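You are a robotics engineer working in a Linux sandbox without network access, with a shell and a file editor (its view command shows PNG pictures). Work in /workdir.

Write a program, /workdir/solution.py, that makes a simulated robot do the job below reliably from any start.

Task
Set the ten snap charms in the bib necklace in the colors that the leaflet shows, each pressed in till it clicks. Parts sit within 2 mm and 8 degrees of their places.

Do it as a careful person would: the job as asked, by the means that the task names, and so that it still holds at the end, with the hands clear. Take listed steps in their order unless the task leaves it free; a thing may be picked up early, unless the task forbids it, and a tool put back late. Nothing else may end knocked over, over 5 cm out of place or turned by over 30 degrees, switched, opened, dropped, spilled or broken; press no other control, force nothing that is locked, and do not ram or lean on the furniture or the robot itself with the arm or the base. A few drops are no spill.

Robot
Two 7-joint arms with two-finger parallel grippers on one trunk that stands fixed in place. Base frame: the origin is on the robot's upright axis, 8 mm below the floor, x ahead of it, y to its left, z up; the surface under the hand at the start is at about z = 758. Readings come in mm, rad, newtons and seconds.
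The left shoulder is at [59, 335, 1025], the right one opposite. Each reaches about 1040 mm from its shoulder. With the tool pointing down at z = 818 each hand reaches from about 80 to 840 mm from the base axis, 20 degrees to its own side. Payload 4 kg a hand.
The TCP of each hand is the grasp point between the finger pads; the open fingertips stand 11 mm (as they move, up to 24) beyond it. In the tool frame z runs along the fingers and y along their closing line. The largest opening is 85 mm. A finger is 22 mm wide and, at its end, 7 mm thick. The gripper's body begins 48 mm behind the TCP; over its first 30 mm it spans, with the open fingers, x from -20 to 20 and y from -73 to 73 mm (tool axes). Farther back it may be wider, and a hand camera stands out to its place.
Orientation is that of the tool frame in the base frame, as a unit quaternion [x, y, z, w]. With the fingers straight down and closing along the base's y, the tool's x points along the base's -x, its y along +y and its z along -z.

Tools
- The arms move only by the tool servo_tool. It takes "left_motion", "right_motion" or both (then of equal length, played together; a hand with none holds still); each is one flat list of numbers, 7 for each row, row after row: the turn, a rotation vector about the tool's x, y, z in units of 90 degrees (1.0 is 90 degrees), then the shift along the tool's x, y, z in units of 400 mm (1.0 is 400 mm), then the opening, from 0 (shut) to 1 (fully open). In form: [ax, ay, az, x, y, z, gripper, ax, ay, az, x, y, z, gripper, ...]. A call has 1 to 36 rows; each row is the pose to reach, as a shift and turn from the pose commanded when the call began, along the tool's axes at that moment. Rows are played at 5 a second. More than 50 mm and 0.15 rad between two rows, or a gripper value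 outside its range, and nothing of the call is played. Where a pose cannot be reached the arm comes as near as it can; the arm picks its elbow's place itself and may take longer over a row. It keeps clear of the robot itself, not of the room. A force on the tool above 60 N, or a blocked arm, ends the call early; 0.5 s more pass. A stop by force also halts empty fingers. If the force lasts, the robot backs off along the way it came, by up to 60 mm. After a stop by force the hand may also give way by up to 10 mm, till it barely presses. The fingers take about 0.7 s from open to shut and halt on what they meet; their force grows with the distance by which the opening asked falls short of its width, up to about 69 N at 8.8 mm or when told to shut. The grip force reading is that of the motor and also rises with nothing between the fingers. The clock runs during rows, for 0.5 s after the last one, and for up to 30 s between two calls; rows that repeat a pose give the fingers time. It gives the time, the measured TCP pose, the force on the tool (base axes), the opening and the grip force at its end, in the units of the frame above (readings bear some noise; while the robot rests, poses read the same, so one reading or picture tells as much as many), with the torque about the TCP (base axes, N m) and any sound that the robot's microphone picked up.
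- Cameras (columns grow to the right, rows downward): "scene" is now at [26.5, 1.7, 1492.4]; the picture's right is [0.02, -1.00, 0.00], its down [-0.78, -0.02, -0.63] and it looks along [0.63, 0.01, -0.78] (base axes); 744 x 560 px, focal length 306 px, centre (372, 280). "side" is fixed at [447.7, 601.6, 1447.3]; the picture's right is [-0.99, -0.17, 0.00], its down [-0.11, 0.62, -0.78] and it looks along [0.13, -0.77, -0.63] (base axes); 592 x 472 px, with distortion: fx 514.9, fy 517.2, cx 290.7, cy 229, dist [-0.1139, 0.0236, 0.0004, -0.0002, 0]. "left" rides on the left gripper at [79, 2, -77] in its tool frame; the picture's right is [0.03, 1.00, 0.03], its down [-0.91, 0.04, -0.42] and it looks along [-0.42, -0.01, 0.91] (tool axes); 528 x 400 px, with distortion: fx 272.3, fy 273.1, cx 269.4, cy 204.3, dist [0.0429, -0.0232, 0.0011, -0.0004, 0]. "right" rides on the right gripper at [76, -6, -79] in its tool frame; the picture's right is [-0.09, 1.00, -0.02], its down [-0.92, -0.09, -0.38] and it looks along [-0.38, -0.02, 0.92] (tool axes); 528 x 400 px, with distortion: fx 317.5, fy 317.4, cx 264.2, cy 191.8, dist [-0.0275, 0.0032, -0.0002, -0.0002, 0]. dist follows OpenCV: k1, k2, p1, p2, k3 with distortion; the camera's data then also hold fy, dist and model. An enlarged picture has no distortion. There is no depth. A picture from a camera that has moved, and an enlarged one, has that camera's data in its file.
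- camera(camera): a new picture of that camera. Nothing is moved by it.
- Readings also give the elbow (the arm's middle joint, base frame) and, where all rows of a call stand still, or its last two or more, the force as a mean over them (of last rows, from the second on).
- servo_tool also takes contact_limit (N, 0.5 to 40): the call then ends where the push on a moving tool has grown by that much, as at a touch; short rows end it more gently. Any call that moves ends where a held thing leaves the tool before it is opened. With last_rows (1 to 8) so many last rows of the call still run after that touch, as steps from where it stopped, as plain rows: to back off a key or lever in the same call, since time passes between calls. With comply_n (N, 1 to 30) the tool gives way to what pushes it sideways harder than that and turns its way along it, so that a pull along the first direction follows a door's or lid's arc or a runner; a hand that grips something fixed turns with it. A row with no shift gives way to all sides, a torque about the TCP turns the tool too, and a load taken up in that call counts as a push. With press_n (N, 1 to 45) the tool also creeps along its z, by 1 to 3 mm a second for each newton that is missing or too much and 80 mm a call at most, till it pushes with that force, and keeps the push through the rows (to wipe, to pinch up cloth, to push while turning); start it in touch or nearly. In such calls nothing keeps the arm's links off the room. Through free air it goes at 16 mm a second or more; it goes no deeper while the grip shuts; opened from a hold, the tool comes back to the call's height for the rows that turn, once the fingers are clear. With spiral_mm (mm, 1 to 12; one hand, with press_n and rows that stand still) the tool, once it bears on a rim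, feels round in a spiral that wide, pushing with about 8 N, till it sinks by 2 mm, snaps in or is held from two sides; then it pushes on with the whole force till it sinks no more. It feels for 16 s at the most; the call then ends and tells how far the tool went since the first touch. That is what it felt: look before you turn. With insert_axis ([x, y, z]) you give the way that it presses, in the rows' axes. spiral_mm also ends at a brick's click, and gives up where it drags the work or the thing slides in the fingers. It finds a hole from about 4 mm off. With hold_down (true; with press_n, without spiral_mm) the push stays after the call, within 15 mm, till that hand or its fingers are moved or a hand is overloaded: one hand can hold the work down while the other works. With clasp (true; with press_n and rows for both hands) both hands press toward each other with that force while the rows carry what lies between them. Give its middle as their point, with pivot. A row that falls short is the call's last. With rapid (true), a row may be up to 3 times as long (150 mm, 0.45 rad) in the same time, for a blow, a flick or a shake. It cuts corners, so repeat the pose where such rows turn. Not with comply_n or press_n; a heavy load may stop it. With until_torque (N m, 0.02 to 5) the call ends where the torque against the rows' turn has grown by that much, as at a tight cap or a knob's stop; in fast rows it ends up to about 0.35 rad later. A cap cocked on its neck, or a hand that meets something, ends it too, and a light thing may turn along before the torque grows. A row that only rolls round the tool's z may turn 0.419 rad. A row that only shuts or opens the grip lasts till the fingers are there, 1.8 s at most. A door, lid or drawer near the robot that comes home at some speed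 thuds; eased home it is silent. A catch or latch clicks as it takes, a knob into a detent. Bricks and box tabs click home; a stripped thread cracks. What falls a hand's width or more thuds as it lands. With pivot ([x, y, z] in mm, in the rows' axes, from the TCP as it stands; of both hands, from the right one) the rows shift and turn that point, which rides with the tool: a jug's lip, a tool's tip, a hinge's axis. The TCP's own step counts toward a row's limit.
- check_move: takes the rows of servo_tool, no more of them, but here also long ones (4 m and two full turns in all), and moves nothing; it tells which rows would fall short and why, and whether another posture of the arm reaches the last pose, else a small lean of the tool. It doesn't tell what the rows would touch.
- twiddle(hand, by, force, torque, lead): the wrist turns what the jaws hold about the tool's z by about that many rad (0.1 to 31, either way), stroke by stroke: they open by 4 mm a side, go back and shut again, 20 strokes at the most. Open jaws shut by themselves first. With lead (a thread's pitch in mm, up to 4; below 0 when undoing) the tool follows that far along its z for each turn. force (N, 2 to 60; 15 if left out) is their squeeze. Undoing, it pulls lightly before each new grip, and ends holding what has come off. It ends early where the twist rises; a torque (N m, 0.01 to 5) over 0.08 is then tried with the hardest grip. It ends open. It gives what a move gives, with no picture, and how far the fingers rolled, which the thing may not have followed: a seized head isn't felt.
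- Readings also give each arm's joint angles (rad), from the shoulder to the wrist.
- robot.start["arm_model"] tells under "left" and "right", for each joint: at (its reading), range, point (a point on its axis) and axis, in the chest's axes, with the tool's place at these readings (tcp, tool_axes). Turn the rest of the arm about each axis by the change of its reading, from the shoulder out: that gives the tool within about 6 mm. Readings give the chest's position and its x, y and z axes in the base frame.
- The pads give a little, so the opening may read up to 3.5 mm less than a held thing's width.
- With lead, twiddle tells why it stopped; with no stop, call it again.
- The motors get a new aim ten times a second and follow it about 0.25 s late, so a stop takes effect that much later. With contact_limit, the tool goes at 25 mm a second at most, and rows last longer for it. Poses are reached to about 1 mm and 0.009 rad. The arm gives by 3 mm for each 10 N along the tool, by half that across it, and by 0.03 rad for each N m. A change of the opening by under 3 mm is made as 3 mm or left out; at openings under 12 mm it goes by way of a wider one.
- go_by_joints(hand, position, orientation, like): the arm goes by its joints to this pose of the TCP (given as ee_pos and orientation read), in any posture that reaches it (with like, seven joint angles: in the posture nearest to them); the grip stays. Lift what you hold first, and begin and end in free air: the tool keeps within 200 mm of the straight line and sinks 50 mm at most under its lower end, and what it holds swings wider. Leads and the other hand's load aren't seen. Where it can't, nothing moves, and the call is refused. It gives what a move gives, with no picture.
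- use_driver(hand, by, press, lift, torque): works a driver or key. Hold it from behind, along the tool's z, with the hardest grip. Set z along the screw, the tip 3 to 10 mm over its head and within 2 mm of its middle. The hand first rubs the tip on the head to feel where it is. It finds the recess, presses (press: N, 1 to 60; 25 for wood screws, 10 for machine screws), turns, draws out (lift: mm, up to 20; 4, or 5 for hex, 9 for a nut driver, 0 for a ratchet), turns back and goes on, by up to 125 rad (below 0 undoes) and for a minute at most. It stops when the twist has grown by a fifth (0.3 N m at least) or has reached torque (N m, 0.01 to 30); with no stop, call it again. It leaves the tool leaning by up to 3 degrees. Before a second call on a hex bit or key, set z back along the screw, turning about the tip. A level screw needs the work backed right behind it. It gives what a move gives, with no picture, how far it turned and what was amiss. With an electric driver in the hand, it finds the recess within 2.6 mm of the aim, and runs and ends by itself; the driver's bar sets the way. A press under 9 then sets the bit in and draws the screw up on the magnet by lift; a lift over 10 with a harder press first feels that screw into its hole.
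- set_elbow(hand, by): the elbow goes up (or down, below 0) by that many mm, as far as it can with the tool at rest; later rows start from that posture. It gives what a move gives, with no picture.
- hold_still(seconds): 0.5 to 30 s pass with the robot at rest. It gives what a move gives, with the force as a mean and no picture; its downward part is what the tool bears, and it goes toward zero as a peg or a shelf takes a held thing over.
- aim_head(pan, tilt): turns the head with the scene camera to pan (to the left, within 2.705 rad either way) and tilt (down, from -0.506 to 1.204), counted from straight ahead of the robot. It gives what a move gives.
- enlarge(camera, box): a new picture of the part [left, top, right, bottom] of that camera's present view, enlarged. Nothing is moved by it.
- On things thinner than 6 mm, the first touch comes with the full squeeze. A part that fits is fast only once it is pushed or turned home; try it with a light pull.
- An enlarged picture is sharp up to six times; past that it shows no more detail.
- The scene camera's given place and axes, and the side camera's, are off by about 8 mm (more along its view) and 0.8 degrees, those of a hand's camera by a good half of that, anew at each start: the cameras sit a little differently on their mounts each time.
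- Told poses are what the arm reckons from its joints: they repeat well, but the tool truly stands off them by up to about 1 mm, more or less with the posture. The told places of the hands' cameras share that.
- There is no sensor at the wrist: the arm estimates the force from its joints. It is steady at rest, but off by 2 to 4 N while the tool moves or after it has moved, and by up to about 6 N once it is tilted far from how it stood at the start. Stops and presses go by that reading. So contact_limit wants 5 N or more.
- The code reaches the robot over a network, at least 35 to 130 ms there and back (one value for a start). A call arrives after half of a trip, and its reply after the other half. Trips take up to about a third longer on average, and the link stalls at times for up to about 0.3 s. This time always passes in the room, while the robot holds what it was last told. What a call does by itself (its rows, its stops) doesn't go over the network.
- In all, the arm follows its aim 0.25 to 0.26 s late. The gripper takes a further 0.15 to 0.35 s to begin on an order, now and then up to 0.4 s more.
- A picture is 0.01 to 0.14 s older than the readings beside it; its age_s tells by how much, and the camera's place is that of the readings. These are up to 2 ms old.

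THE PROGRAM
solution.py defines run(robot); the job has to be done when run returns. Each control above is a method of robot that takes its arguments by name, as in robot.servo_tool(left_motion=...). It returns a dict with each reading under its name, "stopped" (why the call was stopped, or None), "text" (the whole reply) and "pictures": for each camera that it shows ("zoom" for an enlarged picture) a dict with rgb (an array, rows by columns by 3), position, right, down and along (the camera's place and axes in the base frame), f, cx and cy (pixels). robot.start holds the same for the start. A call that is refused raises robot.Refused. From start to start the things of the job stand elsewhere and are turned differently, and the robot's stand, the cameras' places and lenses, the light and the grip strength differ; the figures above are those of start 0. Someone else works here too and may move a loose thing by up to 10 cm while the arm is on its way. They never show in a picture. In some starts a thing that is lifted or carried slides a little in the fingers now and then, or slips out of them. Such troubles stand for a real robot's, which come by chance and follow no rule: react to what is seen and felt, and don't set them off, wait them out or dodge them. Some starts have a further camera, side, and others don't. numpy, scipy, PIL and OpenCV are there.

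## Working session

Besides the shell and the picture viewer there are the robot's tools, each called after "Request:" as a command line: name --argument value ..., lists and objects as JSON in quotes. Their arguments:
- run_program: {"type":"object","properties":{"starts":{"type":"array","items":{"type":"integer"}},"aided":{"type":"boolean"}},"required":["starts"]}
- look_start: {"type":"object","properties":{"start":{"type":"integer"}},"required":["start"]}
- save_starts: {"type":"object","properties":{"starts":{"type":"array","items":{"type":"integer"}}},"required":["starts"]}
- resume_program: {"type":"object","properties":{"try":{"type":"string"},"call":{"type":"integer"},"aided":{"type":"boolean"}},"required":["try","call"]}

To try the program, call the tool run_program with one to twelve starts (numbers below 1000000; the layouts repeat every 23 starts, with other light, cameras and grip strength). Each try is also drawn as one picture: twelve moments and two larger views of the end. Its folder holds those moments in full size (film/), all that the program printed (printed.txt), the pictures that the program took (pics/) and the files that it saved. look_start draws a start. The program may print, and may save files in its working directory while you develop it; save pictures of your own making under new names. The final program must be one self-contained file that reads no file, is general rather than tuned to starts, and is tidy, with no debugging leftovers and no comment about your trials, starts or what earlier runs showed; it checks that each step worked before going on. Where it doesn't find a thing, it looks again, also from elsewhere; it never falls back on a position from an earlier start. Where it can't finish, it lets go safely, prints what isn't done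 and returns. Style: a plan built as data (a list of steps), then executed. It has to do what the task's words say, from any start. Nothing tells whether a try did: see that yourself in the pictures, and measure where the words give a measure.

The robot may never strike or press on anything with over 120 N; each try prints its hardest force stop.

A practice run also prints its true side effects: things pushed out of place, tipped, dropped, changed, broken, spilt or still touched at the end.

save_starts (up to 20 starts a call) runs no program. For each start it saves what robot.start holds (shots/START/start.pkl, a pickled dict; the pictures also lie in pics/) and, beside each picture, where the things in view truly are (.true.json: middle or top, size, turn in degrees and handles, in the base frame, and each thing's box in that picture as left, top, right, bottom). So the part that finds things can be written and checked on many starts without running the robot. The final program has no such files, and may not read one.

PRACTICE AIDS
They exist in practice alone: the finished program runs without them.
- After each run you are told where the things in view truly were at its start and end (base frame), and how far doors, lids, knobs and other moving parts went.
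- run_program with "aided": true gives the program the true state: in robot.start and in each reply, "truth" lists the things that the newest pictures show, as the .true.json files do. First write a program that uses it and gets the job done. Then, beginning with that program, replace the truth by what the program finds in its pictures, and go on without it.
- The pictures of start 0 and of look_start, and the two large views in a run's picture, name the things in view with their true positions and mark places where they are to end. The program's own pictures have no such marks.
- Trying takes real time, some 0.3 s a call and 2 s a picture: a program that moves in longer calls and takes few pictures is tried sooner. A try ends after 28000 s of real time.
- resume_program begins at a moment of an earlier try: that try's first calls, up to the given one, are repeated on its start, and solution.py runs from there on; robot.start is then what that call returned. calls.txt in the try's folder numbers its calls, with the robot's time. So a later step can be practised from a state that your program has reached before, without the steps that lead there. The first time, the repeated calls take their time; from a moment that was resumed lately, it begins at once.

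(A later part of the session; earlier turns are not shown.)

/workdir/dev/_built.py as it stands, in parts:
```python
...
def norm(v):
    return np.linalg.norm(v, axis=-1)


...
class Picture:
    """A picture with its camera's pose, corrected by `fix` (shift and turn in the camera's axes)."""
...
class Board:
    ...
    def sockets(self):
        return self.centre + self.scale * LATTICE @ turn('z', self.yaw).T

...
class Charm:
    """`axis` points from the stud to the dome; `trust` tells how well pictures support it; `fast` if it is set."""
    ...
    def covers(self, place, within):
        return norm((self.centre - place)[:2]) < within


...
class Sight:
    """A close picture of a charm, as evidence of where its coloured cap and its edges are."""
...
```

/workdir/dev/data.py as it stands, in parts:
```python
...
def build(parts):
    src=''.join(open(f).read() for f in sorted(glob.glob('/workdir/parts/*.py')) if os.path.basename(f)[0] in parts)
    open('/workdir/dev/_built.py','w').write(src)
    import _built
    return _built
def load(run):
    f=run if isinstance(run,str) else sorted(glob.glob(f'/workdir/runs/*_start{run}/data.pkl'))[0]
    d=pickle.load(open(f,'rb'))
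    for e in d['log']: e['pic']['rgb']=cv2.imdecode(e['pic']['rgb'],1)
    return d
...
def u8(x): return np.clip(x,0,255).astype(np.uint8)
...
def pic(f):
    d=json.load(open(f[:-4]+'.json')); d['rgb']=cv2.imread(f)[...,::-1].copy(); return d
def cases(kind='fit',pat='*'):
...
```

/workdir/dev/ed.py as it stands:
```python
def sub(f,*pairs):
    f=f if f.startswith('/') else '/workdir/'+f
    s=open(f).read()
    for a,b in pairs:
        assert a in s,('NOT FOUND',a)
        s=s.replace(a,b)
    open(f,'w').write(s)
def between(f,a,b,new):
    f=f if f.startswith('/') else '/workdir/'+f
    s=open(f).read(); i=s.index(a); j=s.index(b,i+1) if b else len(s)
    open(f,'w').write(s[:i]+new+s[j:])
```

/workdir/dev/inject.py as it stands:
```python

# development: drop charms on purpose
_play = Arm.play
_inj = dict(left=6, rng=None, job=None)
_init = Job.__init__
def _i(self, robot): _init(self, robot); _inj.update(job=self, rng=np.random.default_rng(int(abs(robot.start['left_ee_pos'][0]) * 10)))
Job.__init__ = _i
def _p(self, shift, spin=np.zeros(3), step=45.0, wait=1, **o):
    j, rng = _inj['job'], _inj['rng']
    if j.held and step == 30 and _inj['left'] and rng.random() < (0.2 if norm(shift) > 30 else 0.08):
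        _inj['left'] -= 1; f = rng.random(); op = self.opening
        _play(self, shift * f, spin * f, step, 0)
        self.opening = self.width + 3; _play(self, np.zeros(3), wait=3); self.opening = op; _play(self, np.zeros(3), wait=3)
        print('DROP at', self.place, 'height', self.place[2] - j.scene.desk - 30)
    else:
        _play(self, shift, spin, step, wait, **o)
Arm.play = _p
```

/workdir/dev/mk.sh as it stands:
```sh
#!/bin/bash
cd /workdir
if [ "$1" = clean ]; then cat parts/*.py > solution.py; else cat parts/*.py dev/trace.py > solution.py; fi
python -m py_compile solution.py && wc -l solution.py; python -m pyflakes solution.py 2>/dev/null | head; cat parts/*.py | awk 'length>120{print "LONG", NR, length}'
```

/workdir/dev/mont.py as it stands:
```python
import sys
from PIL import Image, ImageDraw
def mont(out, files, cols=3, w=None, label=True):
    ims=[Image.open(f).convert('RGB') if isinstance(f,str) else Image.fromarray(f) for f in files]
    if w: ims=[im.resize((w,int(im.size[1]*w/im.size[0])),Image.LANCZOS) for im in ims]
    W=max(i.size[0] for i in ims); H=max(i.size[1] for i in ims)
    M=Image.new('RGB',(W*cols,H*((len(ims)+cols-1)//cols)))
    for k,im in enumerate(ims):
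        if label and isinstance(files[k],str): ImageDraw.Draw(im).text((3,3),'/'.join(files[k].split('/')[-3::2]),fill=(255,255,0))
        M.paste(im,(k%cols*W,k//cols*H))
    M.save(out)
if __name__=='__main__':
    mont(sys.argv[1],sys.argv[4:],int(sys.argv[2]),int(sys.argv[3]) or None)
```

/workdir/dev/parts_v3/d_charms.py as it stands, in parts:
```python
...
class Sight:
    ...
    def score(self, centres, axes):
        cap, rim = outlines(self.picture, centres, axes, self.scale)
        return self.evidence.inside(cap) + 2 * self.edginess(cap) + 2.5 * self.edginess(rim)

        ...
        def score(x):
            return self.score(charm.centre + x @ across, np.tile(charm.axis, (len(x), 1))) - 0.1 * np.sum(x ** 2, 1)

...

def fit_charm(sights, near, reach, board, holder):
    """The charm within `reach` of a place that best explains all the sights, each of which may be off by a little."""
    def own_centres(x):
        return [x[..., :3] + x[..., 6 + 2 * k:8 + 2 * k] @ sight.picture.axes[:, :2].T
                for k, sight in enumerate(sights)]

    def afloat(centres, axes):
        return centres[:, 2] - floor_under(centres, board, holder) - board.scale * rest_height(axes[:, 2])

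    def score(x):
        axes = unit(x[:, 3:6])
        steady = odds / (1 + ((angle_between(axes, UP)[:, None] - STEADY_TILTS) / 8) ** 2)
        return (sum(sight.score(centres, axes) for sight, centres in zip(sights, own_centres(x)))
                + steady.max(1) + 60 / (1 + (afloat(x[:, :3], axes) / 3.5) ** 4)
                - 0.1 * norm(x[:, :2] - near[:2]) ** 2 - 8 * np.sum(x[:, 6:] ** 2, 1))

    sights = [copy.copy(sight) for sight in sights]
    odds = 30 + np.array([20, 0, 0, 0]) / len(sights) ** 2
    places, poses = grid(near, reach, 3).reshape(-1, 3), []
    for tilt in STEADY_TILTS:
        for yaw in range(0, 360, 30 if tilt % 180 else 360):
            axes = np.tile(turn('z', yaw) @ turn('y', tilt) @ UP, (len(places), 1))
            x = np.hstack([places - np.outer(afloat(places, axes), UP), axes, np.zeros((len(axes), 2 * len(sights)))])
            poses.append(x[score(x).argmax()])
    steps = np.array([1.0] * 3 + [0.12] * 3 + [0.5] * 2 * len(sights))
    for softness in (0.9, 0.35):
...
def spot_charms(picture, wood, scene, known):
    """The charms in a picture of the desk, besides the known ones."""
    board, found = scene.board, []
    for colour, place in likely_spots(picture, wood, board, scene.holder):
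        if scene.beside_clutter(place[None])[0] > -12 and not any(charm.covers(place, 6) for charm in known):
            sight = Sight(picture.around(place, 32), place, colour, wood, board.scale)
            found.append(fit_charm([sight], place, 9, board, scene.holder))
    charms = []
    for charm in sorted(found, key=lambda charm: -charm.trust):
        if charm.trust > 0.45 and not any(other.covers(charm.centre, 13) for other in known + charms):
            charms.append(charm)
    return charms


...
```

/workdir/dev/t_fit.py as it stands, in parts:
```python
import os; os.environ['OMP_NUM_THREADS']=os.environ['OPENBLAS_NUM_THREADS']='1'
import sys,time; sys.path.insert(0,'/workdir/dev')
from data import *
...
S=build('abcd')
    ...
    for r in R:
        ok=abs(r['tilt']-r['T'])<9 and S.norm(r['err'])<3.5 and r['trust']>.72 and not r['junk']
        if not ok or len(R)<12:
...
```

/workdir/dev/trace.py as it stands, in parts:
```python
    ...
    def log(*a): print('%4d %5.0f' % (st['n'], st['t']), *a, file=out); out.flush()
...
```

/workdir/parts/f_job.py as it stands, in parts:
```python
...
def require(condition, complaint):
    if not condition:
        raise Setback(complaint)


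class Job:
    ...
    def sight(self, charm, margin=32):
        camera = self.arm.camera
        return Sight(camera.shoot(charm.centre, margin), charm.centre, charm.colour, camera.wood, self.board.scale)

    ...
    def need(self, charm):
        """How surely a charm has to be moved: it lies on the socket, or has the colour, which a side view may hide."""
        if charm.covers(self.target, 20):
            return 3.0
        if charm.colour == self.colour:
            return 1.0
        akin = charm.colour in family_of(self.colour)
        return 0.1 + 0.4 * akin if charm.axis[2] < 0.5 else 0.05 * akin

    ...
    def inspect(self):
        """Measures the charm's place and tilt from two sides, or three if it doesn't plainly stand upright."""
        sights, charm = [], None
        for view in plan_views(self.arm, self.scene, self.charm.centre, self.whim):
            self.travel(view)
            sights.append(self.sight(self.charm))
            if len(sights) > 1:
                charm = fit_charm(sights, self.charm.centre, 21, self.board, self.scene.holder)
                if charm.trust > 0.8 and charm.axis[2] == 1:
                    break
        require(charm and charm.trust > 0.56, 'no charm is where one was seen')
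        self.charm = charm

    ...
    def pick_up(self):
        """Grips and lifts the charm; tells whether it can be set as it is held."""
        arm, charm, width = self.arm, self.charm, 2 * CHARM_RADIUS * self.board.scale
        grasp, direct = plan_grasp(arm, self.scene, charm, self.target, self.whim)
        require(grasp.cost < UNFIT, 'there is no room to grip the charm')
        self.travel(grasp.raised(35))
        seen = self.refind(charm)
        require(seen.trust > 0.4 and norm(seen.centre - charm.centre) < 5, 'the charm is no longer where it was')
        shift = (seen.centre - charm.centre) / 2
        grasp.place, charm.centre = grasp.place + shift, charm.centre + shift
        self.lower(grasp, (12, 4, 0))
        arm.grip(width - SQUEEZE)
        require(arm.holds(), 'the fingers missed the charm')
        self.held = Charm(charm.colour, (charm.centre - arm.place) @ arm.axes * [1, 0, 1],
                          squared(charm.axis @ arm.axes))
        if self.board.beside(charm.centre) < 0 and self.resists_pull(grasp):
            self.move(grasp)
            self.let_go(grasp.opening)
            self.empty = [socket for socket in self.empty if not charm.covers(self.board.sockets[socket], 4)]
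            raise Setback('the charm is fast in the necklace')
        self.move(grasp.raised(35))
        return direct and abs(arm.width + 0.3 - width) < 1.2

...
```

```bash
cd /workdir && cat > /tmp/e.py <<'E'
import sys; sys.path.insert(0,'/workdir/dev')
from ed import *
sub('parts/d_charms.py',
('''def fit_charm(sights, near, reach, board, holder):
    """The charm within `reach` of a place that best explains all the sights, each of which may be off by a little."""
''','''def fit_charm(sights, near, reach, board, holder, known):
    """The unknown charm within `reach` of a place that best explains the sights, each of which may be a little off."""
'''),
('''        return (sum(sight.score(centres, axes) for sight, centres in zip(sights, own_centres(x)))
''','''        taken = sum(norm(x[:, :2] - other.centre[:2]) < 7 for other in neighbours)
        return (sum(sight.score(centres, axes) - 500 * taken for sight, centres in zip(sights, own_centres(x)))
'''),
('''    odds = 30 +''','''    neighbours = [other for other in known if other.covers(near, 3 * reach)]
    odds = 30 +'''),
('place, 9, board, scene.holder))','place, 9, board, scene.holder, known))'))
sub('parts/f_job.py',('21, self.board, self.scene.holder)','21, self.board, self.scene.holder, self.scene.charms)'))
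sub('dev/t_fit.py',('21,b,h)',"21,b,h,[S.Charm('teal',p,S.UP) for p in b.sockets[:2]] if '30/80' in c['name'] else [])"))
E
python /tmp/e.py; dev/mk.sh; python dev/t_fit.py 030_start80:224:227:254
```

```text
1722 solution.py
30/80:224  teal teal T165 tilt 180 trust 0.39 col 0.24 edge 0.66 [0.5 0.3 0.1]
30/80:227 JUNK teal teal T0 tilt 167 trust 0.49 col 0.25 edge 0.78 [-22.5 -31.7  -0.1]
30/80:254 JUNK teal teal T0 tilt 0 trust 0.47 col 0.56 edge 0.68 [-3.7 -3.1  2.1]
time 0.6
```

View /workdir/view/a.png

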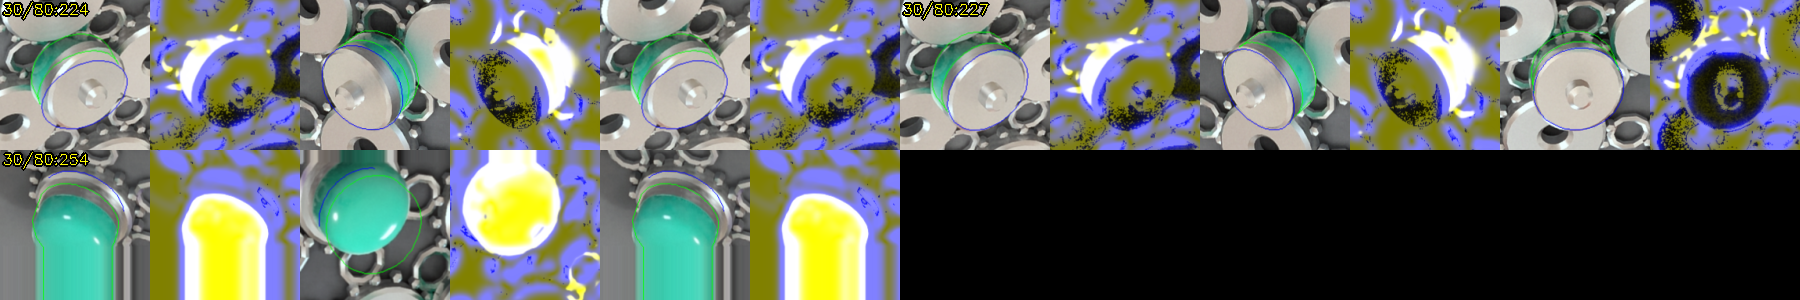

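```bash
cd /workdir && sed -i 's/other.centre\[:2\]) < 7 for other in neighbours/other.centre[:2]) < (14 if other.fast else 8) for other in neighbours/' parts/d_charms.py && python dev/t_fit.py 030_start80:224:227:254; sed -n 1,95p parts/c_vision.py
```

```text
30/80:224  teal teal T165 tilt 180 trust 0.39 col 0.24 edge 0.66 [0.5 0.3 0.1]
30/80:227 JUNK teal teal T0 tilt 167 trust 0.49 col 0.25 edge 0.78 [-22.5 -31.7  -0.1]
30/80:254 JUNK teal teal T0 tilt 0 trust 0.43 col 0.55 edge 0.59 [-3.5 -3.9  1.8]
time 0.6


# ---------------------------------------------------------------- colours

COLOURS = {'yellow': (0.19, 0.24), 'teal': (-0.26, 0.035), 'blue': (-0.21, -0.21), 'purple': (0.0, -0.23),
           'pink': (0.14, -0.065), 'red': (0.40, -0.02)}
# A charm's side is lit by the desk and takes on its hue: there, pink can hardly be told from red.
FAMILIES = {('yellow',): [COLOURS['yellow'], (0.09, 0.14)],
            ('teal',): [COLOURS['teal'], (-0.16, 0.05)],
            ('blue',): [COLOURS['blue'], (-0.13, -0.17)],
            ('purple',): [COLOURS['purple'], (0.11, -0.21)],
            ('pink', 'red'): [(0.08, -0.05), COLOURS['pink'], (0.27, -0.05), COLOURS['red']],
            ('wood',): [(0.3, 0.17), (0.42, 0.13), (0.18, 0.09)],
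            ('grey',): [(0.005, 0.01)]}
FELT = np.array([0.985, 0.995, 1.02])


def blur(layer, sigma):
    return cv2.GaussianBlur(np.asarray(layer, np.float32), (0, 0), sigma)


def ramp(value, start, end):
    return np.clip((value - start) / (end - start), 0, 1).astype(np.float32)


def morph(mask, operation, width):
    kernel = cv2.getStructuringElement(cv2.MORPH_ELLIPSE, (int(width) | 1,) * 2)
    return cv2.morphologyEx(mask.astype(np.uint8), operation, kernel)


def shades(rgb):
    """Two measures of tint that don't depend on brightness, and the logarithm of the brightness."""
    red, green, blue = np.moveaxis(np.asarray(rgb, np.float32) + 2, -1, 0)
    total = red + green + blue
    return np.stack([(red - (green + blue) / 2) / total, 0.866 * (green - blue) / total, np.log(total)], -1)


def tint_misfit(shade, tints):
    """Squared distance from the nearest of the tints; paler or deeper counts for less than another hue."""
    misfits = []
    for x, y in tints:
        depth = math.hypot(x, y)
        deeper = (shade[..., 0] * x + shade[..., 1] * y) / depth - depth
        aside = (shade[..., 1] * x - shade[..., 0] * y) / depth
        misfits.append((deeper / (0.025 + 0.17 * depth)) ** 2 + (aside / (0.025 + 0.04 * depth)) ** 2)
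    return np.min(misfits, axis=0)


def family_of(colour):
    return next((family for family in FAMILIES if colour in family), ())


def family_shares(shade):
    misfits = np.array([tint_misfit(shade, tints) for tints in FAMILIES.values()])
    odds = np.exp((misfits.min(0) - misfits) / 2)
    return {family: share for family, share in zip(FAMILIES, odds / odds.sum(0)) if family[0] in COLOURS}


def name_colour(shade, among=COLOURS):
    return min(among, key=lambda colour: tint_misfit(shade, [COLOURS[colour]]))


def unlike_desk(shade, wood, reach, keep_out=None):
    """By how many of its own spreads each pixel differs from the desk within about `reach` pixels."""
    small = np.ascontiguousarray(shade[2::4, 2::4])
    likely = norm(small[..., :2] - wood) < 0.4 * norm(wood)
    bare = likely = likely if keep_out is None else likely & ~keep_out[2::4, 2::4]
    if bare.mean() < 0.1:
        return norm(shade[..., :2] - wood) / 0.02
    for _ in range(4):
        usual = ((blur(small * bare[..., None], reach / 4) + 0.02 * small[bare].mean(0))
                 / (blur(bare, reach / 4)[..., None] + 0.02))
        spread = np.cov((small - usual)[bare].T) + np.diag([0.006, 0.006, 0.15]) ** 2
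        whiten = np.linalg.cholesky(np.linalg.inv(spread)).astype(np.float32)
        bare = likely & (norm((small - usual) @ whiten) < 2.5)
    return norm((shade - cv2.resize(usual, shade.shape[1::-1])) @ whiten)


def grid(centre, half, step):
    """Points on the level of `centre`: columns run along x, rows along y."""
    x, y = np.meshgrid(*(np.arange(-(h // step), h // step + 1) * step for h in np.broadcast_to(half, 2)))
    return centre + np.stack([x, y, 0 * x], -1)


def typical(picture, points, chosen):
    values, seen = picture.sample(points, blur(picture.rgb, 1.5))
    return np.median(values[seen & chosen], axis=0)


def white_balance(picture, board):
    """Gains that give the board's felt its own, nearly neutral grey."""
    points = grid(board.centre, 130, 3)
    from_sockets = norm(points[..., None, :] - board.sockets).min(-1)
    felt = typical(picture, points, (board.beside(points) < -12) & (from_sockets > 22)) / FELT
    return felt.mean() / felt
```

```bash
cd /workdir && cat > /tmp/t.py <<'E'
import sys; sys.path.insert(0,'/workdir/dev')
from data import *
S=build('0abcd'); np.set_printoptions(precision=2,suppress=True)
ims=[]
for c in [c for c in cases('fit','030_start80') if c['n'] in (224,254)]:
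    for f in c['files']:
        s=S.Sight(S.Picture(pic(f),c['fix'],c['gains']),c['near'],c['colour'],c['wood'],1.0)
        print(c['gains'],c['wood'],np.median(s.shade,(0,1)),{k[0]:round(float(np.median(v)),2) for k,v in s.layers.items()},np.median(s.expected))
        ims+=[u8(s.picture.raw),u8(np.stack([s.expected]*3,-1)*255)]
mont('/workdir/view/a.png',ims,4,330)
E
python /tmp/t.py
```

```text
[0.95 1.05 1.01] [0.23 0.07] [-0.    0.    6.07] {'yellow': 0.01, 'teal': 0.01, 'blue': 0.0, 'purple': 0.0, 'pink': 0.07} 0.5037981
[0.95 1.05 1.01] [0.23 0.07] [-0.    0.    5.97] {'yellow': 0.01, 'teal': 0.01, 'blue': 0.0, 'purple': 0.0, 'pink': 0.07} 0.5040566
[0.93 1.05 1.02] [0.23 0.07] [-0.    0.    5.97] {'yellow': 0.01, 'teal': 0.01, 'blue': 0.0, 'purple': 0.0, 'pink': 0.07} 0.5039635
[0.93 1.05 1.02] [0.23 0.07] [-0.01  0.    6.1 ] {'yellow': 0.01, 'teal': 0.01, 'blue': 0.0, 'purple': 0.0, 'pink': 0.06} 0.50548697
```

View /workdir/view/a.png

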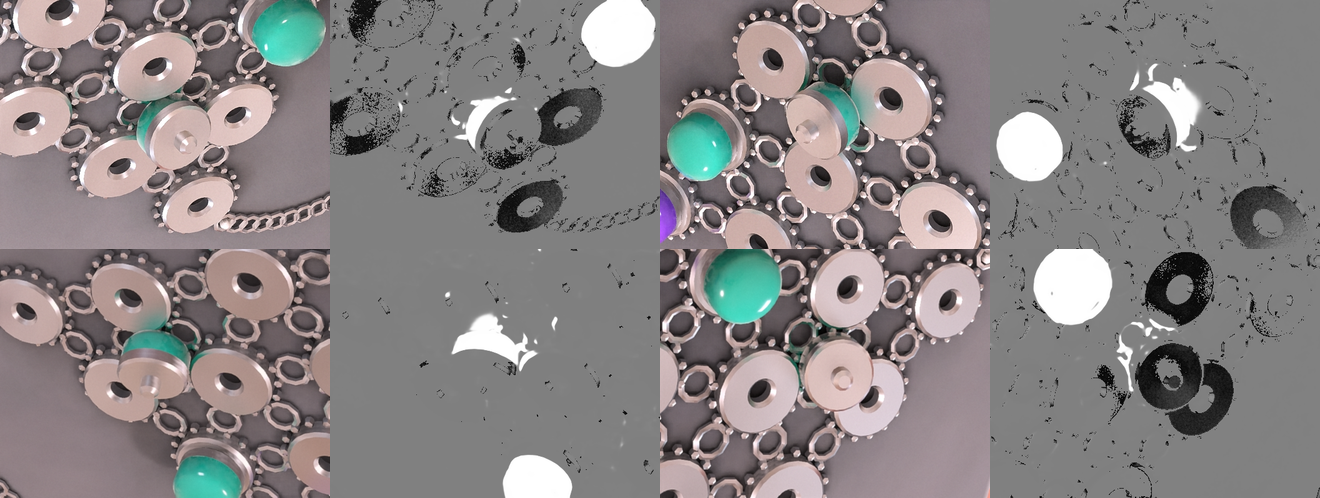

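```bash
cd /workdir && grep -n "\.raw" parts/*.py | cut -c1-150; sed -i "s/and r\['trust'\]>.72 and not r\['junk'\]/and r['trust']>.68 and not r['junk']/" dev/t_fit.py; time python dev/t_fit.py '02[5-9]*' '030*' > /tmp/before.txt; grep -vc JUNK /tmp/before.txt; tail -5 /tmp/before.txt; cp /tmp/fit.pkl /tmp/fit_before.pkl
```

```text
parts/a_core.py:64:        self.raw = np.asarray(data['rgb'])
parts/a_core.py:65:        self.rgb = (self.raw * gains).astype(np.float32)
parts/a_core.py:66:        self.size = np.array(self.raw.shape[1::-1])
parts/a_core.py:82:        part.raw, part.rgb, part.size, part.middle = self.raw[window], self.rgb[window], high - low, self.middle - low
parts/d_charms.py:47:        pixels = np.moveaxis(np.indices(picture.raw.shape[:2])[::-1], 0, -1)
parts/d_charms.py:50:        glare = ramp(picture.raw.max(-1), 215, 240) * ramp(norm(self.shade[..., :2]), 0.16, 0.11)
parts/d_charms.py:98:        unburnt = np.float32(morph(self.picture.raw.min(-1) < 235, cv2.MORPH_DILATE, self.per_mm))
62
0 290 err [-0.  -0.1  0.3] [0.6 0.6 0.8] dtilt 14.9 col/edge pct [ 13.   57.1  77.2  93.3 105.6 127.5] famchg 2
31 76 err [-0.1  0.   0.6] [0.5 0.7 0.9] dtilt 3.7 col/edge pct [ 47.1  56.6  71.5  84.1  93.1 125.4] famchg 0
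90 142 err [ 0.   0.  -0.3] [0.5 0.7 0.6] dtilt 0.6 col/edge pct [ 42.7  47.1  73.3  57.8  77.1 100.9] famchg 8
180 74 err [ 0.  -0.1 -0.6] [0.5 0.7 0.7] dtilt 7.2 col/edge pct [  8.1  15.1  36.1  53.8  66.5 124.6] famchg 11
time 0.6
real	3m24.706s
user	6m33.009s
sys	0m5.584s
```

```bash
cd /workdir && sed -i 's/    return np.clip((value - start) \/ (end - start), 0, 1).astype(np.float32)/    return np.clip((np.float32(value) - start) \/ (end - start), 0, 1)/' parts/c_vision.py && grep -n "ramp(" parts/*.py | cut -c1-170; time python dev/t_fit.py '02[5-9]*' '030*' > /tmp/after.txt; grep -vc JUNK /tmp/after.txt; tail -5 /tmp/after.txt
```

```text
parts/c_vision.py:22:def ramp(value, start, end):
parts/c_vision.py:229:    white = ramp(norm(shade[..., :2]), 0.16, 0.06) * (shade[..., 2] > felt[2])
parts/d_charms.py:8:    foreign = ramp(unlike_desk(shade, wood, 30 * pixels_per_mm, keep_out), 2.5, 5)
parts/d_charms.py:50:        glare = ramp(picture.raw.max(-1), 215, 240) * ramp(norm(self.shade[..., :2]), 0.16, 0.11)
parts/d_charms.py:218:    vivid = panel * ramp(norm(shade[..., :2]), 0.06, 0.12)
parts/f_job.py:218:        return (self.need(charm) * ramp(charm.trust, 0.44, 0.85) * 0.4 ** failures
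61
0 290 err [-0.  -0.1  0.3] [0.6 0.6 0.8] dtilt 14.9 col/edge pct [ 10.9  62.7  87.5  93.3 105.4 127.2] famchg 2
31 76 err [-0.  -0.   0.6] [0.5 0.7 0.9] dtilt 1.0 col/edge pct [ 60.4  64.8  85.5  84.3  93.1 125.6] famchg 0
90 142 err [-0.   0.  -0.3] [0.5 0.7 0.6] dtilt 0.6 col/edge pct [ 45.3  51.4  76.3  57.5  75.9 101.1] famchg 8
180 74 err [ 0.  -0.1 -0.6] [0.5 0.8 0.7] dtilt 5.3 col/edge pct [  3.2   7.7  42.3  54.5  66.4 124.7] famchg 11
time 0.6
real	3m11.489s
user	6m10.380s
sys	0m5.172s
```

```bash
cd /workdir && cat > /tmp/c.py <<'E'
import pickle,numpy as np
np.set_printoptions(precision=1,suppress=True)
A,B=[pickle.load(open(f,'rb')) for f in('/tmp/fit_before.pkl','/tmp/fit.pkl')]
n=np.linalg.norm
for a,b in zip(A,B):
    if (not a['junk'] or a['name'] in('30/80:227','30/80:254')) and (abs(a['tilt']-b['tilt'])>8 or abs(a['trust']-b['trust'])>.08 or abs(b['tilt']-b['T'])>9 or b['trust']<.62 or n(b['err'])>3.5):
        print(a['name'],*b['col'],'T%d'%a['T'],' | '.join('tilt %.0f tr %.2f %s'%(r['tilt'],r['trust'],r['err']) for r in (a,b)))
for R in A,B:
    print('junk',np.sort([r['trust']*100 for r in R if r['junk']])[-10:],'real',np.percentile([r['trust']*100 for r in R if not r['junk'] and n(r['err'])<5],[0,1,2,5,25,50]))
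E
python /tmp/c.py
```

```text
27/20:284 pink pink T31 tilt 0 tr 0.77 [ 0.6  0.7 -0.9] | tilt 30 tr 0.85 [0.4 0.5 0.1]
27/26:334 red purple T12 tilt 30 tr 0.46 [  1.2  16.9 -13.6] | tilt 0 tr 0.51 [  1.8  16.8 -13.1]
27/26:337 red pink T12 tilt 30 tr 0.36 [  1.2  17.1 -13.5] | tilt 88 tr 0.35 [ -0.1  16.7 -11.3]
27/26:349 red purple T12 tilt 89 tr 0.45 [ 17.2   2.8 -17.1] | tilt 30 tr 0.56 [ 23.3   4.8 -20.9]
27/26:351 red pink T12 tilt 32 tr 0.37 [ 18.7   3.4 -18.5] | tilt 32 tr 0.35 [ 19.2   3.8 -18.8]
27/26:362 red purple T12 tilt 95 tr 0.46 [-10.4  13.7 -12.8] | tilt 30 tr 0.62 [ -6.9  14.  -15.7]
27/26:365 red pink T12 tilt 33 tr 0.35 [ 15.4  12.4 -17.7] | tilt 32 tr 0.41 [ 23.6  -1.6 -20.6]
27/26:459 red red T12 tilt 33 tr 0.42 [  9.8  20.4 -18.2] | tilt 31 tr 0.41 [  0.2   9.9 -13.6]
27/26:462 red red T12 tilt 82 tr 0.37 [  9.   18.4 -16.4] | tilt 89 tr 0.30 [ -3.4  11.6 -11.2]
27/26:486 pink teal T180 tilt 35 tr 0.32 [ -4.7 -11.    0.4] | tilt 123 tr 0.21 [-11.1 -28.8   1.9]
27/26:489 pink teal T180 tilt 180 tr 0.29 [-0.1 -1.5 -0.1] | tilt 180 tr 0.31 [-0.2 -1.5 -0.9]
27/26:502 red red T11 tilt 30 tr 0.44 [  8.7  11.3 -16.8] | tilt 79 tr 0.42 [  6.9   8.8 -13.8]
27/26:504 red red T11 tilt 75 tr 0.36 [  5.8   8.8 -13.8] | tilt 31 tr 0.40 [ 2.4  5.2 -8.1]
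27/26:519 red red T11 tilt 32 tr 0.45 [ 11.9   2.8 -17.4] | tilt 74 tr 0.47 [  8.7   3.4 -13.7]
27/26:521 red red T11 tilt 29 tr 0.40 [ 5.   3.9 -8.8] | tilt 29 tr 0.46 [ 3.2  4.1 -6.7]
27/26:538 pink pink T180 tilt 180 tr 0.37 [-0.1 -1.6 -0.4] | tilt 180 tr 0.35 [-0.1 -1.5 -0.5]
27/26:561 blue blue T11 tilt 35 tr 0.42 [ 16.2  -6.6 -22.7] | tilt 31 tr 0.38 [ 21.4  -9.1 -26.8]
27/26:563 blue blue T11 tilt 72 tr 0.37 [ 16.9  -6.9 -22.2] | tilt 30 tr 0.36 [ 19.1  -8.2 -27.4]
27/26:594 blue blue T0 tilt 32 tr 0.54 [  8.6  -2.7 -11.5] | tilt 64 tr 0.50 [  9.5  -3.2 -12.4]
27/26:596 blue teal T0 tilt 33 tr 0.41 [  8.7  -2.3 -11.4] | tilt 140 tr 0.28 [  9.6  -3.1 -11.1]
27/26:630 blue blue T0 tilt 32 tr 0.36 [-12.2   7.7  12.3] | tilt 91 tr 0.33 [-12.7   6.4  13.1]
27/26:632 blue blue T11 tilt 32 tr 0.30 [ -2.5  17.8 -23.2] | tilt 85 tr 0.27 [ -1.8  18.3 -23.2]
27/26:664 blue blue T11 tilt 73 tr 0.48 [ 16.6  -7.  -22.6] | tilt 90 tr 0.38 [ 16.1  -6.7 -22.8]
27/26:666 blue blue T11 tilt 69 tr 0.39 [ 16.4  -6.7 -21.9] | tilt 30 tr 0.35 [ 18.5  -7.6 -26.7]
27/26:686 blue blue T11 tilt 0 tr 0.46 [  5.7  12.2 -19.5] | tilt 32 tr 0.49 [  5.2  10.8 -17.4]
27/26:689 blue blue T0 tilt 31 tr 0.33 [-17.   -4.9  12.9] | tilt 85 tr 0.27 [-24.4  -2.2  14.1]
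27/26:713 blue blue T0 tilt 30 tr 0.59 [  9.7  -4.1 -14.3] | tilt 89 tr 0.43 [  9.5  -3.1 -12.6]
27/26:715 blue blue T0 tilt 31 tr 0.43 [ 10.1  -3.9 -14.3] | tilt 180 tr 0.29 [  9.8  -3.3 -14.4]
27/26:752 pink pink T180 tilt 180 tr 0.37 [ 0.1 -0.8 -0.9] | tilt 180 tr 0.35 [ 0.  -0.9 -0.6]
27/26:917 pink pink T180 tilt 180 tr 0.49 [ 0.3 -0.4 -1. ] | tilt 180 tr 0.47 [ 0.3 -0.4 -0.9]
27/26:935 pink teal T180 tilt 180 tr 0.37 [-0.3 -0.8 -0.2] | tilt 180 tr 0.41 [-0.1 -1.2 -2.1]
27/26:937 pink teal T180 tilt 180 tr 0.43 [ 0.1 -0.3 -1.2] | tilt 180 tr 0.41 [ 0.1 -0.4 -1.4]
27/26:1017 pink pink T180 tilt 180 tr 0.39 [-0.2 -1.3 -0.5] | tilt 180 tr 0.36 [-0.2 -1.3 -0.5]
27/26:1073 pink pink T180 tilt 180 tr 0.40 [-0.3 -1.2 -0.7] | tilt 180 tr 0.37 [-0.2 -1.1 -0.8]
27/26:1147 pink pink T180 tilt 180 tr 0.40 [ 0.2 -0.7 -1.4] | tilt 180 tr 0.37 [-0.2 -1.2 -0.4]
27/26:1206 red red T11 tilt 34 tr 0.47 [ 12.5  -8.1 -18.1] | tilt 88 tr 0.40 [ 10.9  -6.6 -15.2]
27/26:1208 red red T11 tilt 35 tr 0.35 [ 14.3  11.8 -16.2] | tilt 33 tr 0.38 [ 4.8  7.4 -9.9]
27/26:1287 pink pink T180 tilt 118 tr 0.27 [-0.1  0.4  2.6] | tilt 134 tr 0.25 [-0.5 -2.1  3. ]
29/57:211 pink pink T0 tilt 0 tr 0.81 [-1.8  1.9  2.4] | tilt 0 tr 0.81 [-1.8  1.9  2.4]
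30/69:179 purple purple T180 tilt 180 tr 0.61 [-1.3  0.6 -0.6] | tilt 180 tr 0.62 [-1.2  0.6 -0.6]
30/69:182 purple purple T180 tilt 180 tr 0.52 [-1.   0.5 -0.6] | tilt 180 tr 0.50 [-1.   0.5 -0.3]
30/78:194 purple purple T177 tilt 180 tr 0.47 [-0.   0.6 -0.5] | tilt 180 tr 0.47 [ 0.1  0.5 -0.7]
30/78:197 purple purple T177 tilt 180 tr 0.43 [ 0.5  0.4 -1.2] | tilt 180 tr 0.44 [ 0.4  0.3 -1.2]
30/78:216 purple purple T177 tilt 180 tr 0.47 [ 0.2  0.4 -0.6] | tilt 180 tr 0.48 [ 0.2  0.4 -0.6]
30/78:218 purple purple T177 tilt 180 tr 0.43 [ 0.4  0.2 -0.9] | tilt 180 tr 0.44 [ 0.4  0.2 -1. ]
30/78:283 purple purple T177 tilt 180 tr 0.47 [ 0.1  0.3 -0.4] | tilt 180 tr 0.48 [ 0.4  0.4 -0.7]
30/78:285 purple purple T177 tilt 180 tr 0.49 [-0.2  0.4 -0.4] | tilt 180 tr 0.49 [-0.1  0.4 -0.5]
30/78:405 purple purple T177 tilt 180 tr 0.51 [ 0.4  0.2 -0.4] | tilt 180 tr 0.51 [ 0.5  0.1 -0.4]
30/78:407 purple purple T177 tilt 180 tr 0.47 [ 0.6  0.2 -0.3] | tilt 180 tr 0.46 [ 0.5  0.3 -0.3]
30/78:534 yellow red T0 tilt 180 tr 0.55 [ 0.2  0.8 -0.1] | tilt 180 tr 0.57 [0.7 0.7 0.1]
30/78:536 yellow red T0 tilt 180 tr 0.56 [ 0.4  0.7 -0.1] | tilt 180 tr 0.55 [ 0.5  0.7 -0.1]
30/80:224 teal teal T165 tilt 180 tr 0.39 [0.5 0.3 0.1] | tilt 180 tr 0.40 [ 0.5  0.3 -0.1]
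30/80:227 teal teal T0 tilt 167 tr 0.49 [-22.5 -31.7  -0.1] | tilt 166 tr 0.51 [-22.7 -31.8   0.2]
30/80:254 teal teal T0 tilt 0 tr 0.43 [-3.5 -3.9  1.8] | tilt 166 tr 0.45 [-23.6 -32.7   0.4]
junk [38.6 41.6 41.9 42.6 46.  48.6 50.5 56.5 58.9 62.8] real [27.2 39.  45.4 69.4 82.9 86.6]
junk [25.  26.8 26.9 27.5 32.6 32.7 36.  36.  44.9 50.5] real [25.3 36.7 45.5 69.4 82.9 86.5]
```

```bash
cd /workdir && cp /tmp/fit.pkl /tmp/fit_before.pkl; python dev/t_fit.py 030_start78:197:407:536 030_start69:182 030_start80:254 027_start26:917
```

```text
30/78:197  purple purple T177 tilt 180 trust 0.44 col 0.32 edge 0.65 [ 0.4  0.3 -1.2]
30/78:407  purple purple T177 tilt 180 trust 0.46 col 0.21 edge 0.81 [ 0.5  0.3 -0.3]
30/78:536  yellow red T0 tilt 180 trust 0.55 col 0.11 edge 1.44 [ 0.5  0.7 -0.1]
30/69:182  purple purple T180 tilt 180 trust 0.50 col 0.19 edge 0.97 [-1.   0.5 -0.3]
30/80:254 JUNK teal teal T0 tilt 166 trust 0.45 col 0.36 edge 0.65 [-23.6 -32.7   0.4]
27/26:917  pink pink T180 tilt 180 trust 0.47 col 0.19 edge 0.88 [ 0.3 -0.4 -0.9]
0 1 err [ 0.5  0.7 -0.1] [0. 0. 0.] dtilt 0.0 col/edge pct [ 10.9  10.9  10.9 143.8 143.8 143.8] famchg 1
180 4 err [ 0.   0.2 -0.7] [0.6 0.3 0.4] dtilt 0.0 col/edge pct [18.9 18.9 20.3 64.5 66.9 84.2] famchg 0
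time 0.7
```

View /workdir/view/a.png

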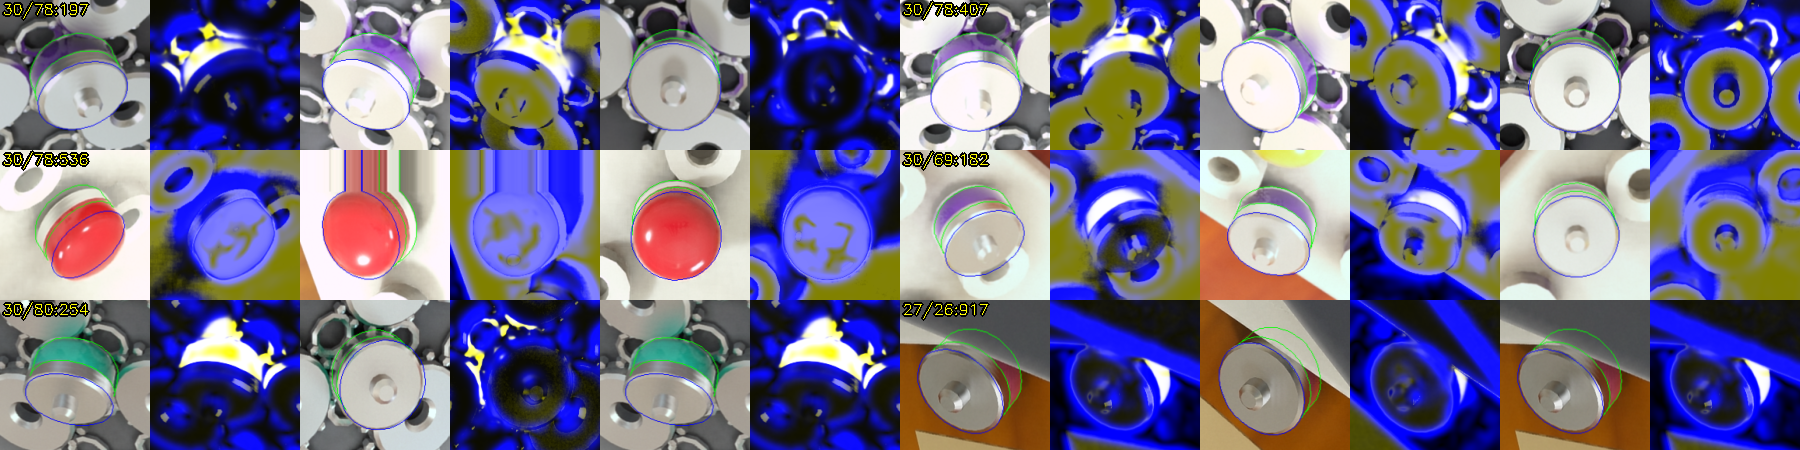

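```bash
cd /workdir && cat > /tmp/c2.py <<'E'
import glob,re,numpy as np
rat=[];ph=[];ns=0
for f in sorted(glob.glob('runs/02[5-9]*/log.txt')+glob.glob('runs/030*/log.txt')):
    last=None
    for l in open(f):
        w=l.split()
        if len(w)<4: continue
        if w[2]=='fit': last=float(w[w.index('tr')+1]); T=w[-1]
        if w[2]=='refind' and last:
            t=float(re.search(r'\] (-?\d\.\d\d)',l).group(1)); rat.append((round(t/last,2),t,T,f[5:16],w[0])); last=None
        if w[2]=='survey' and '030' not in f and '027_start26' not in f:
            ns+=1; c=np.array([float(x) for x in re.search(r'\[(.*?)\]',l).group(1).split()])
            for col,x,y,t in re.findall(r'([a-z]{2})(-?\d+),(-?\d+):(\d\.\d\d)',l):
                if np.hypot(int(x)-c[0],int(y)-c[1])<80: ph.append((f[5:16],w[0],col,t))
print(len(rat),sorted(rat)[:14]); print(ns,len(ph),ph[:20])
E
python /tmp/c2.py
```

```text
403 [(0.03, 0.03, 'T0', '029_start54', '163'), (0.04, 0.04, 'T0', '030_start80', '181'), (0.06, 0.05, 'T90', '030_start87', '447'), (0.09, 0.07, 'T180', '025_start1/', '305'), (0.1, 0.1, 'T0', '030_start91', '108'), (0.13, 0.08, 'T180', '027_start26', '738'), (0.14, 0.14, 'T0', '027_start13', '105'), (0.15, 0.14, 'T0', '030_start70', '605'), (0.23, 0.23, 'T0', '030_start69', '310'), (0.26, 0.22, 'T0', '029_start65', '230'), (0.27, 0.27, 'T0', '029_start57', '63'), (0.67, 0.42, 'T180', '030_start69', '221'), (0.7, 0.58, 'T180', '029_start26', '352'), (0.71, 0.59, 'T180', '030_start80', '557')]
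282 0 []
```

```bash
cd /workdir && cat > /tmp/e.py <<'E'
import sys; sys.path.insert(0,'/workdir/dev')
from ed import *
sub('parts/f_job.py',
('''        require(charm and charm.trust > 0.56, 'no charm is where one was seen')
''','''        # On its dome, a charm shows little colour, and its rim is faint against the necklace or the holder.
        require(charm and charm.trust > (0.4 if charm.axis[2] < -0.5 else 0.56), 'no charm is where one was seen')
'''),
('''        require(seen.trust > 0.4 and norm(seen.centre - charm.centre) < 5, 'the charm is no longer where it was')
''','''        require(seen.trust > 0.45 * charm.trust and norm(seen.centre - charm.centre) < 5,
                'the charm is no longer where it was')
'''),
('''        if charm.covers(self.target, 20):
            return 3.0''','''        if charm.covers(self.target, 24):
            return 8.0'''),
('it lies on the socket, or','it lies by the socket, or'))
E
python /tmp/e.py; dev/mk.sh
for x in 029_start54:163 030_start80:181 030_start87:447 025_start1:305 030_start91:108 027_start13:105 030_start70:605 029_start65:230 029_start57:63; do f=runs/${x%:*}/log.txt; n=${x#*:}; awk -v n=$n '$3=="fit" && $1<n {a=$0} $3=="fit" && $1>n && !d {print substr(a,12,62) " -> " substr($0,12,62); d=1}' $f; done
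```

```text
1724 solution.py
fit left 2 blue [630.3 313.7 767. ] tilt 0 az 0 tr 0.99 tint - -> fit left 2 blue [587.9 334.  766.6] tilt 0 az 0 tr 0.98 tint -
fit right 2 teal [ 622.3 -116.   768.4] tilt 0 az 0 tr 0.98 ti -> fit right 2 teal [ 559.8 -119.6  768.5] tilt 0 az 0 tr 0.99 ti
fit left 3 blue [509.  367.3 751.7] tilt 91 az 88 tr 0.89 tint -> fit left 2 blue [418.2 389.5 751.9] tilt 91 az 110 tr 0.86 tin
fit left 3 purple [564.2 267.5 752.8] tilt 180 az -180 tr 0.78 -> fit left 2 blue [636.7 191.8 757.6] tilt 0 az 0 tr 0.95 err [-
fit left 2 blue [685.2 151.9 750.8] tilt 0 az 0 tr 0.99 tint - -> fit left 2 blue [751.4 165.3 751.1] tilt 0 az 0 tr 0.97 tint -
fit left 2 blue [595.2  42.6 768.3] tilt 0 az 0 tr 0.98 err [  -> fit left 2 blue [650.1  98.8 768.9] tilt 0 az 0 tr 0.99 err [ 
fit left 2 purple [589.6 174.9 758.3] tilt 0 az 0 tr 0.92 tint -> fit left 2 purple [643.3 203.2 757. ] tilt 90 az -159 tr 0.94 
fit left 2 teal [603.9 -16.1 763. ] tilt 0 az 0 tr 0.85 tint - -> fit left 2 teal [486.3  54.5 764. ] tilt 0 az 0 tr 0.85 tint -
fit right 2 purple [671.2  39.8 769.2] tilt 0 az 0 tr 0.99 tin -> fit right 2 purple [625.4  73.3 769.3] tilt 0 az 0 tr 0.96 tin
```

```bash
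cd /workdir && cat parts/*.py dev/inject.py dev/trace.py > solution.py && python -m py_compile solution.py
```

```text
(no output)
```

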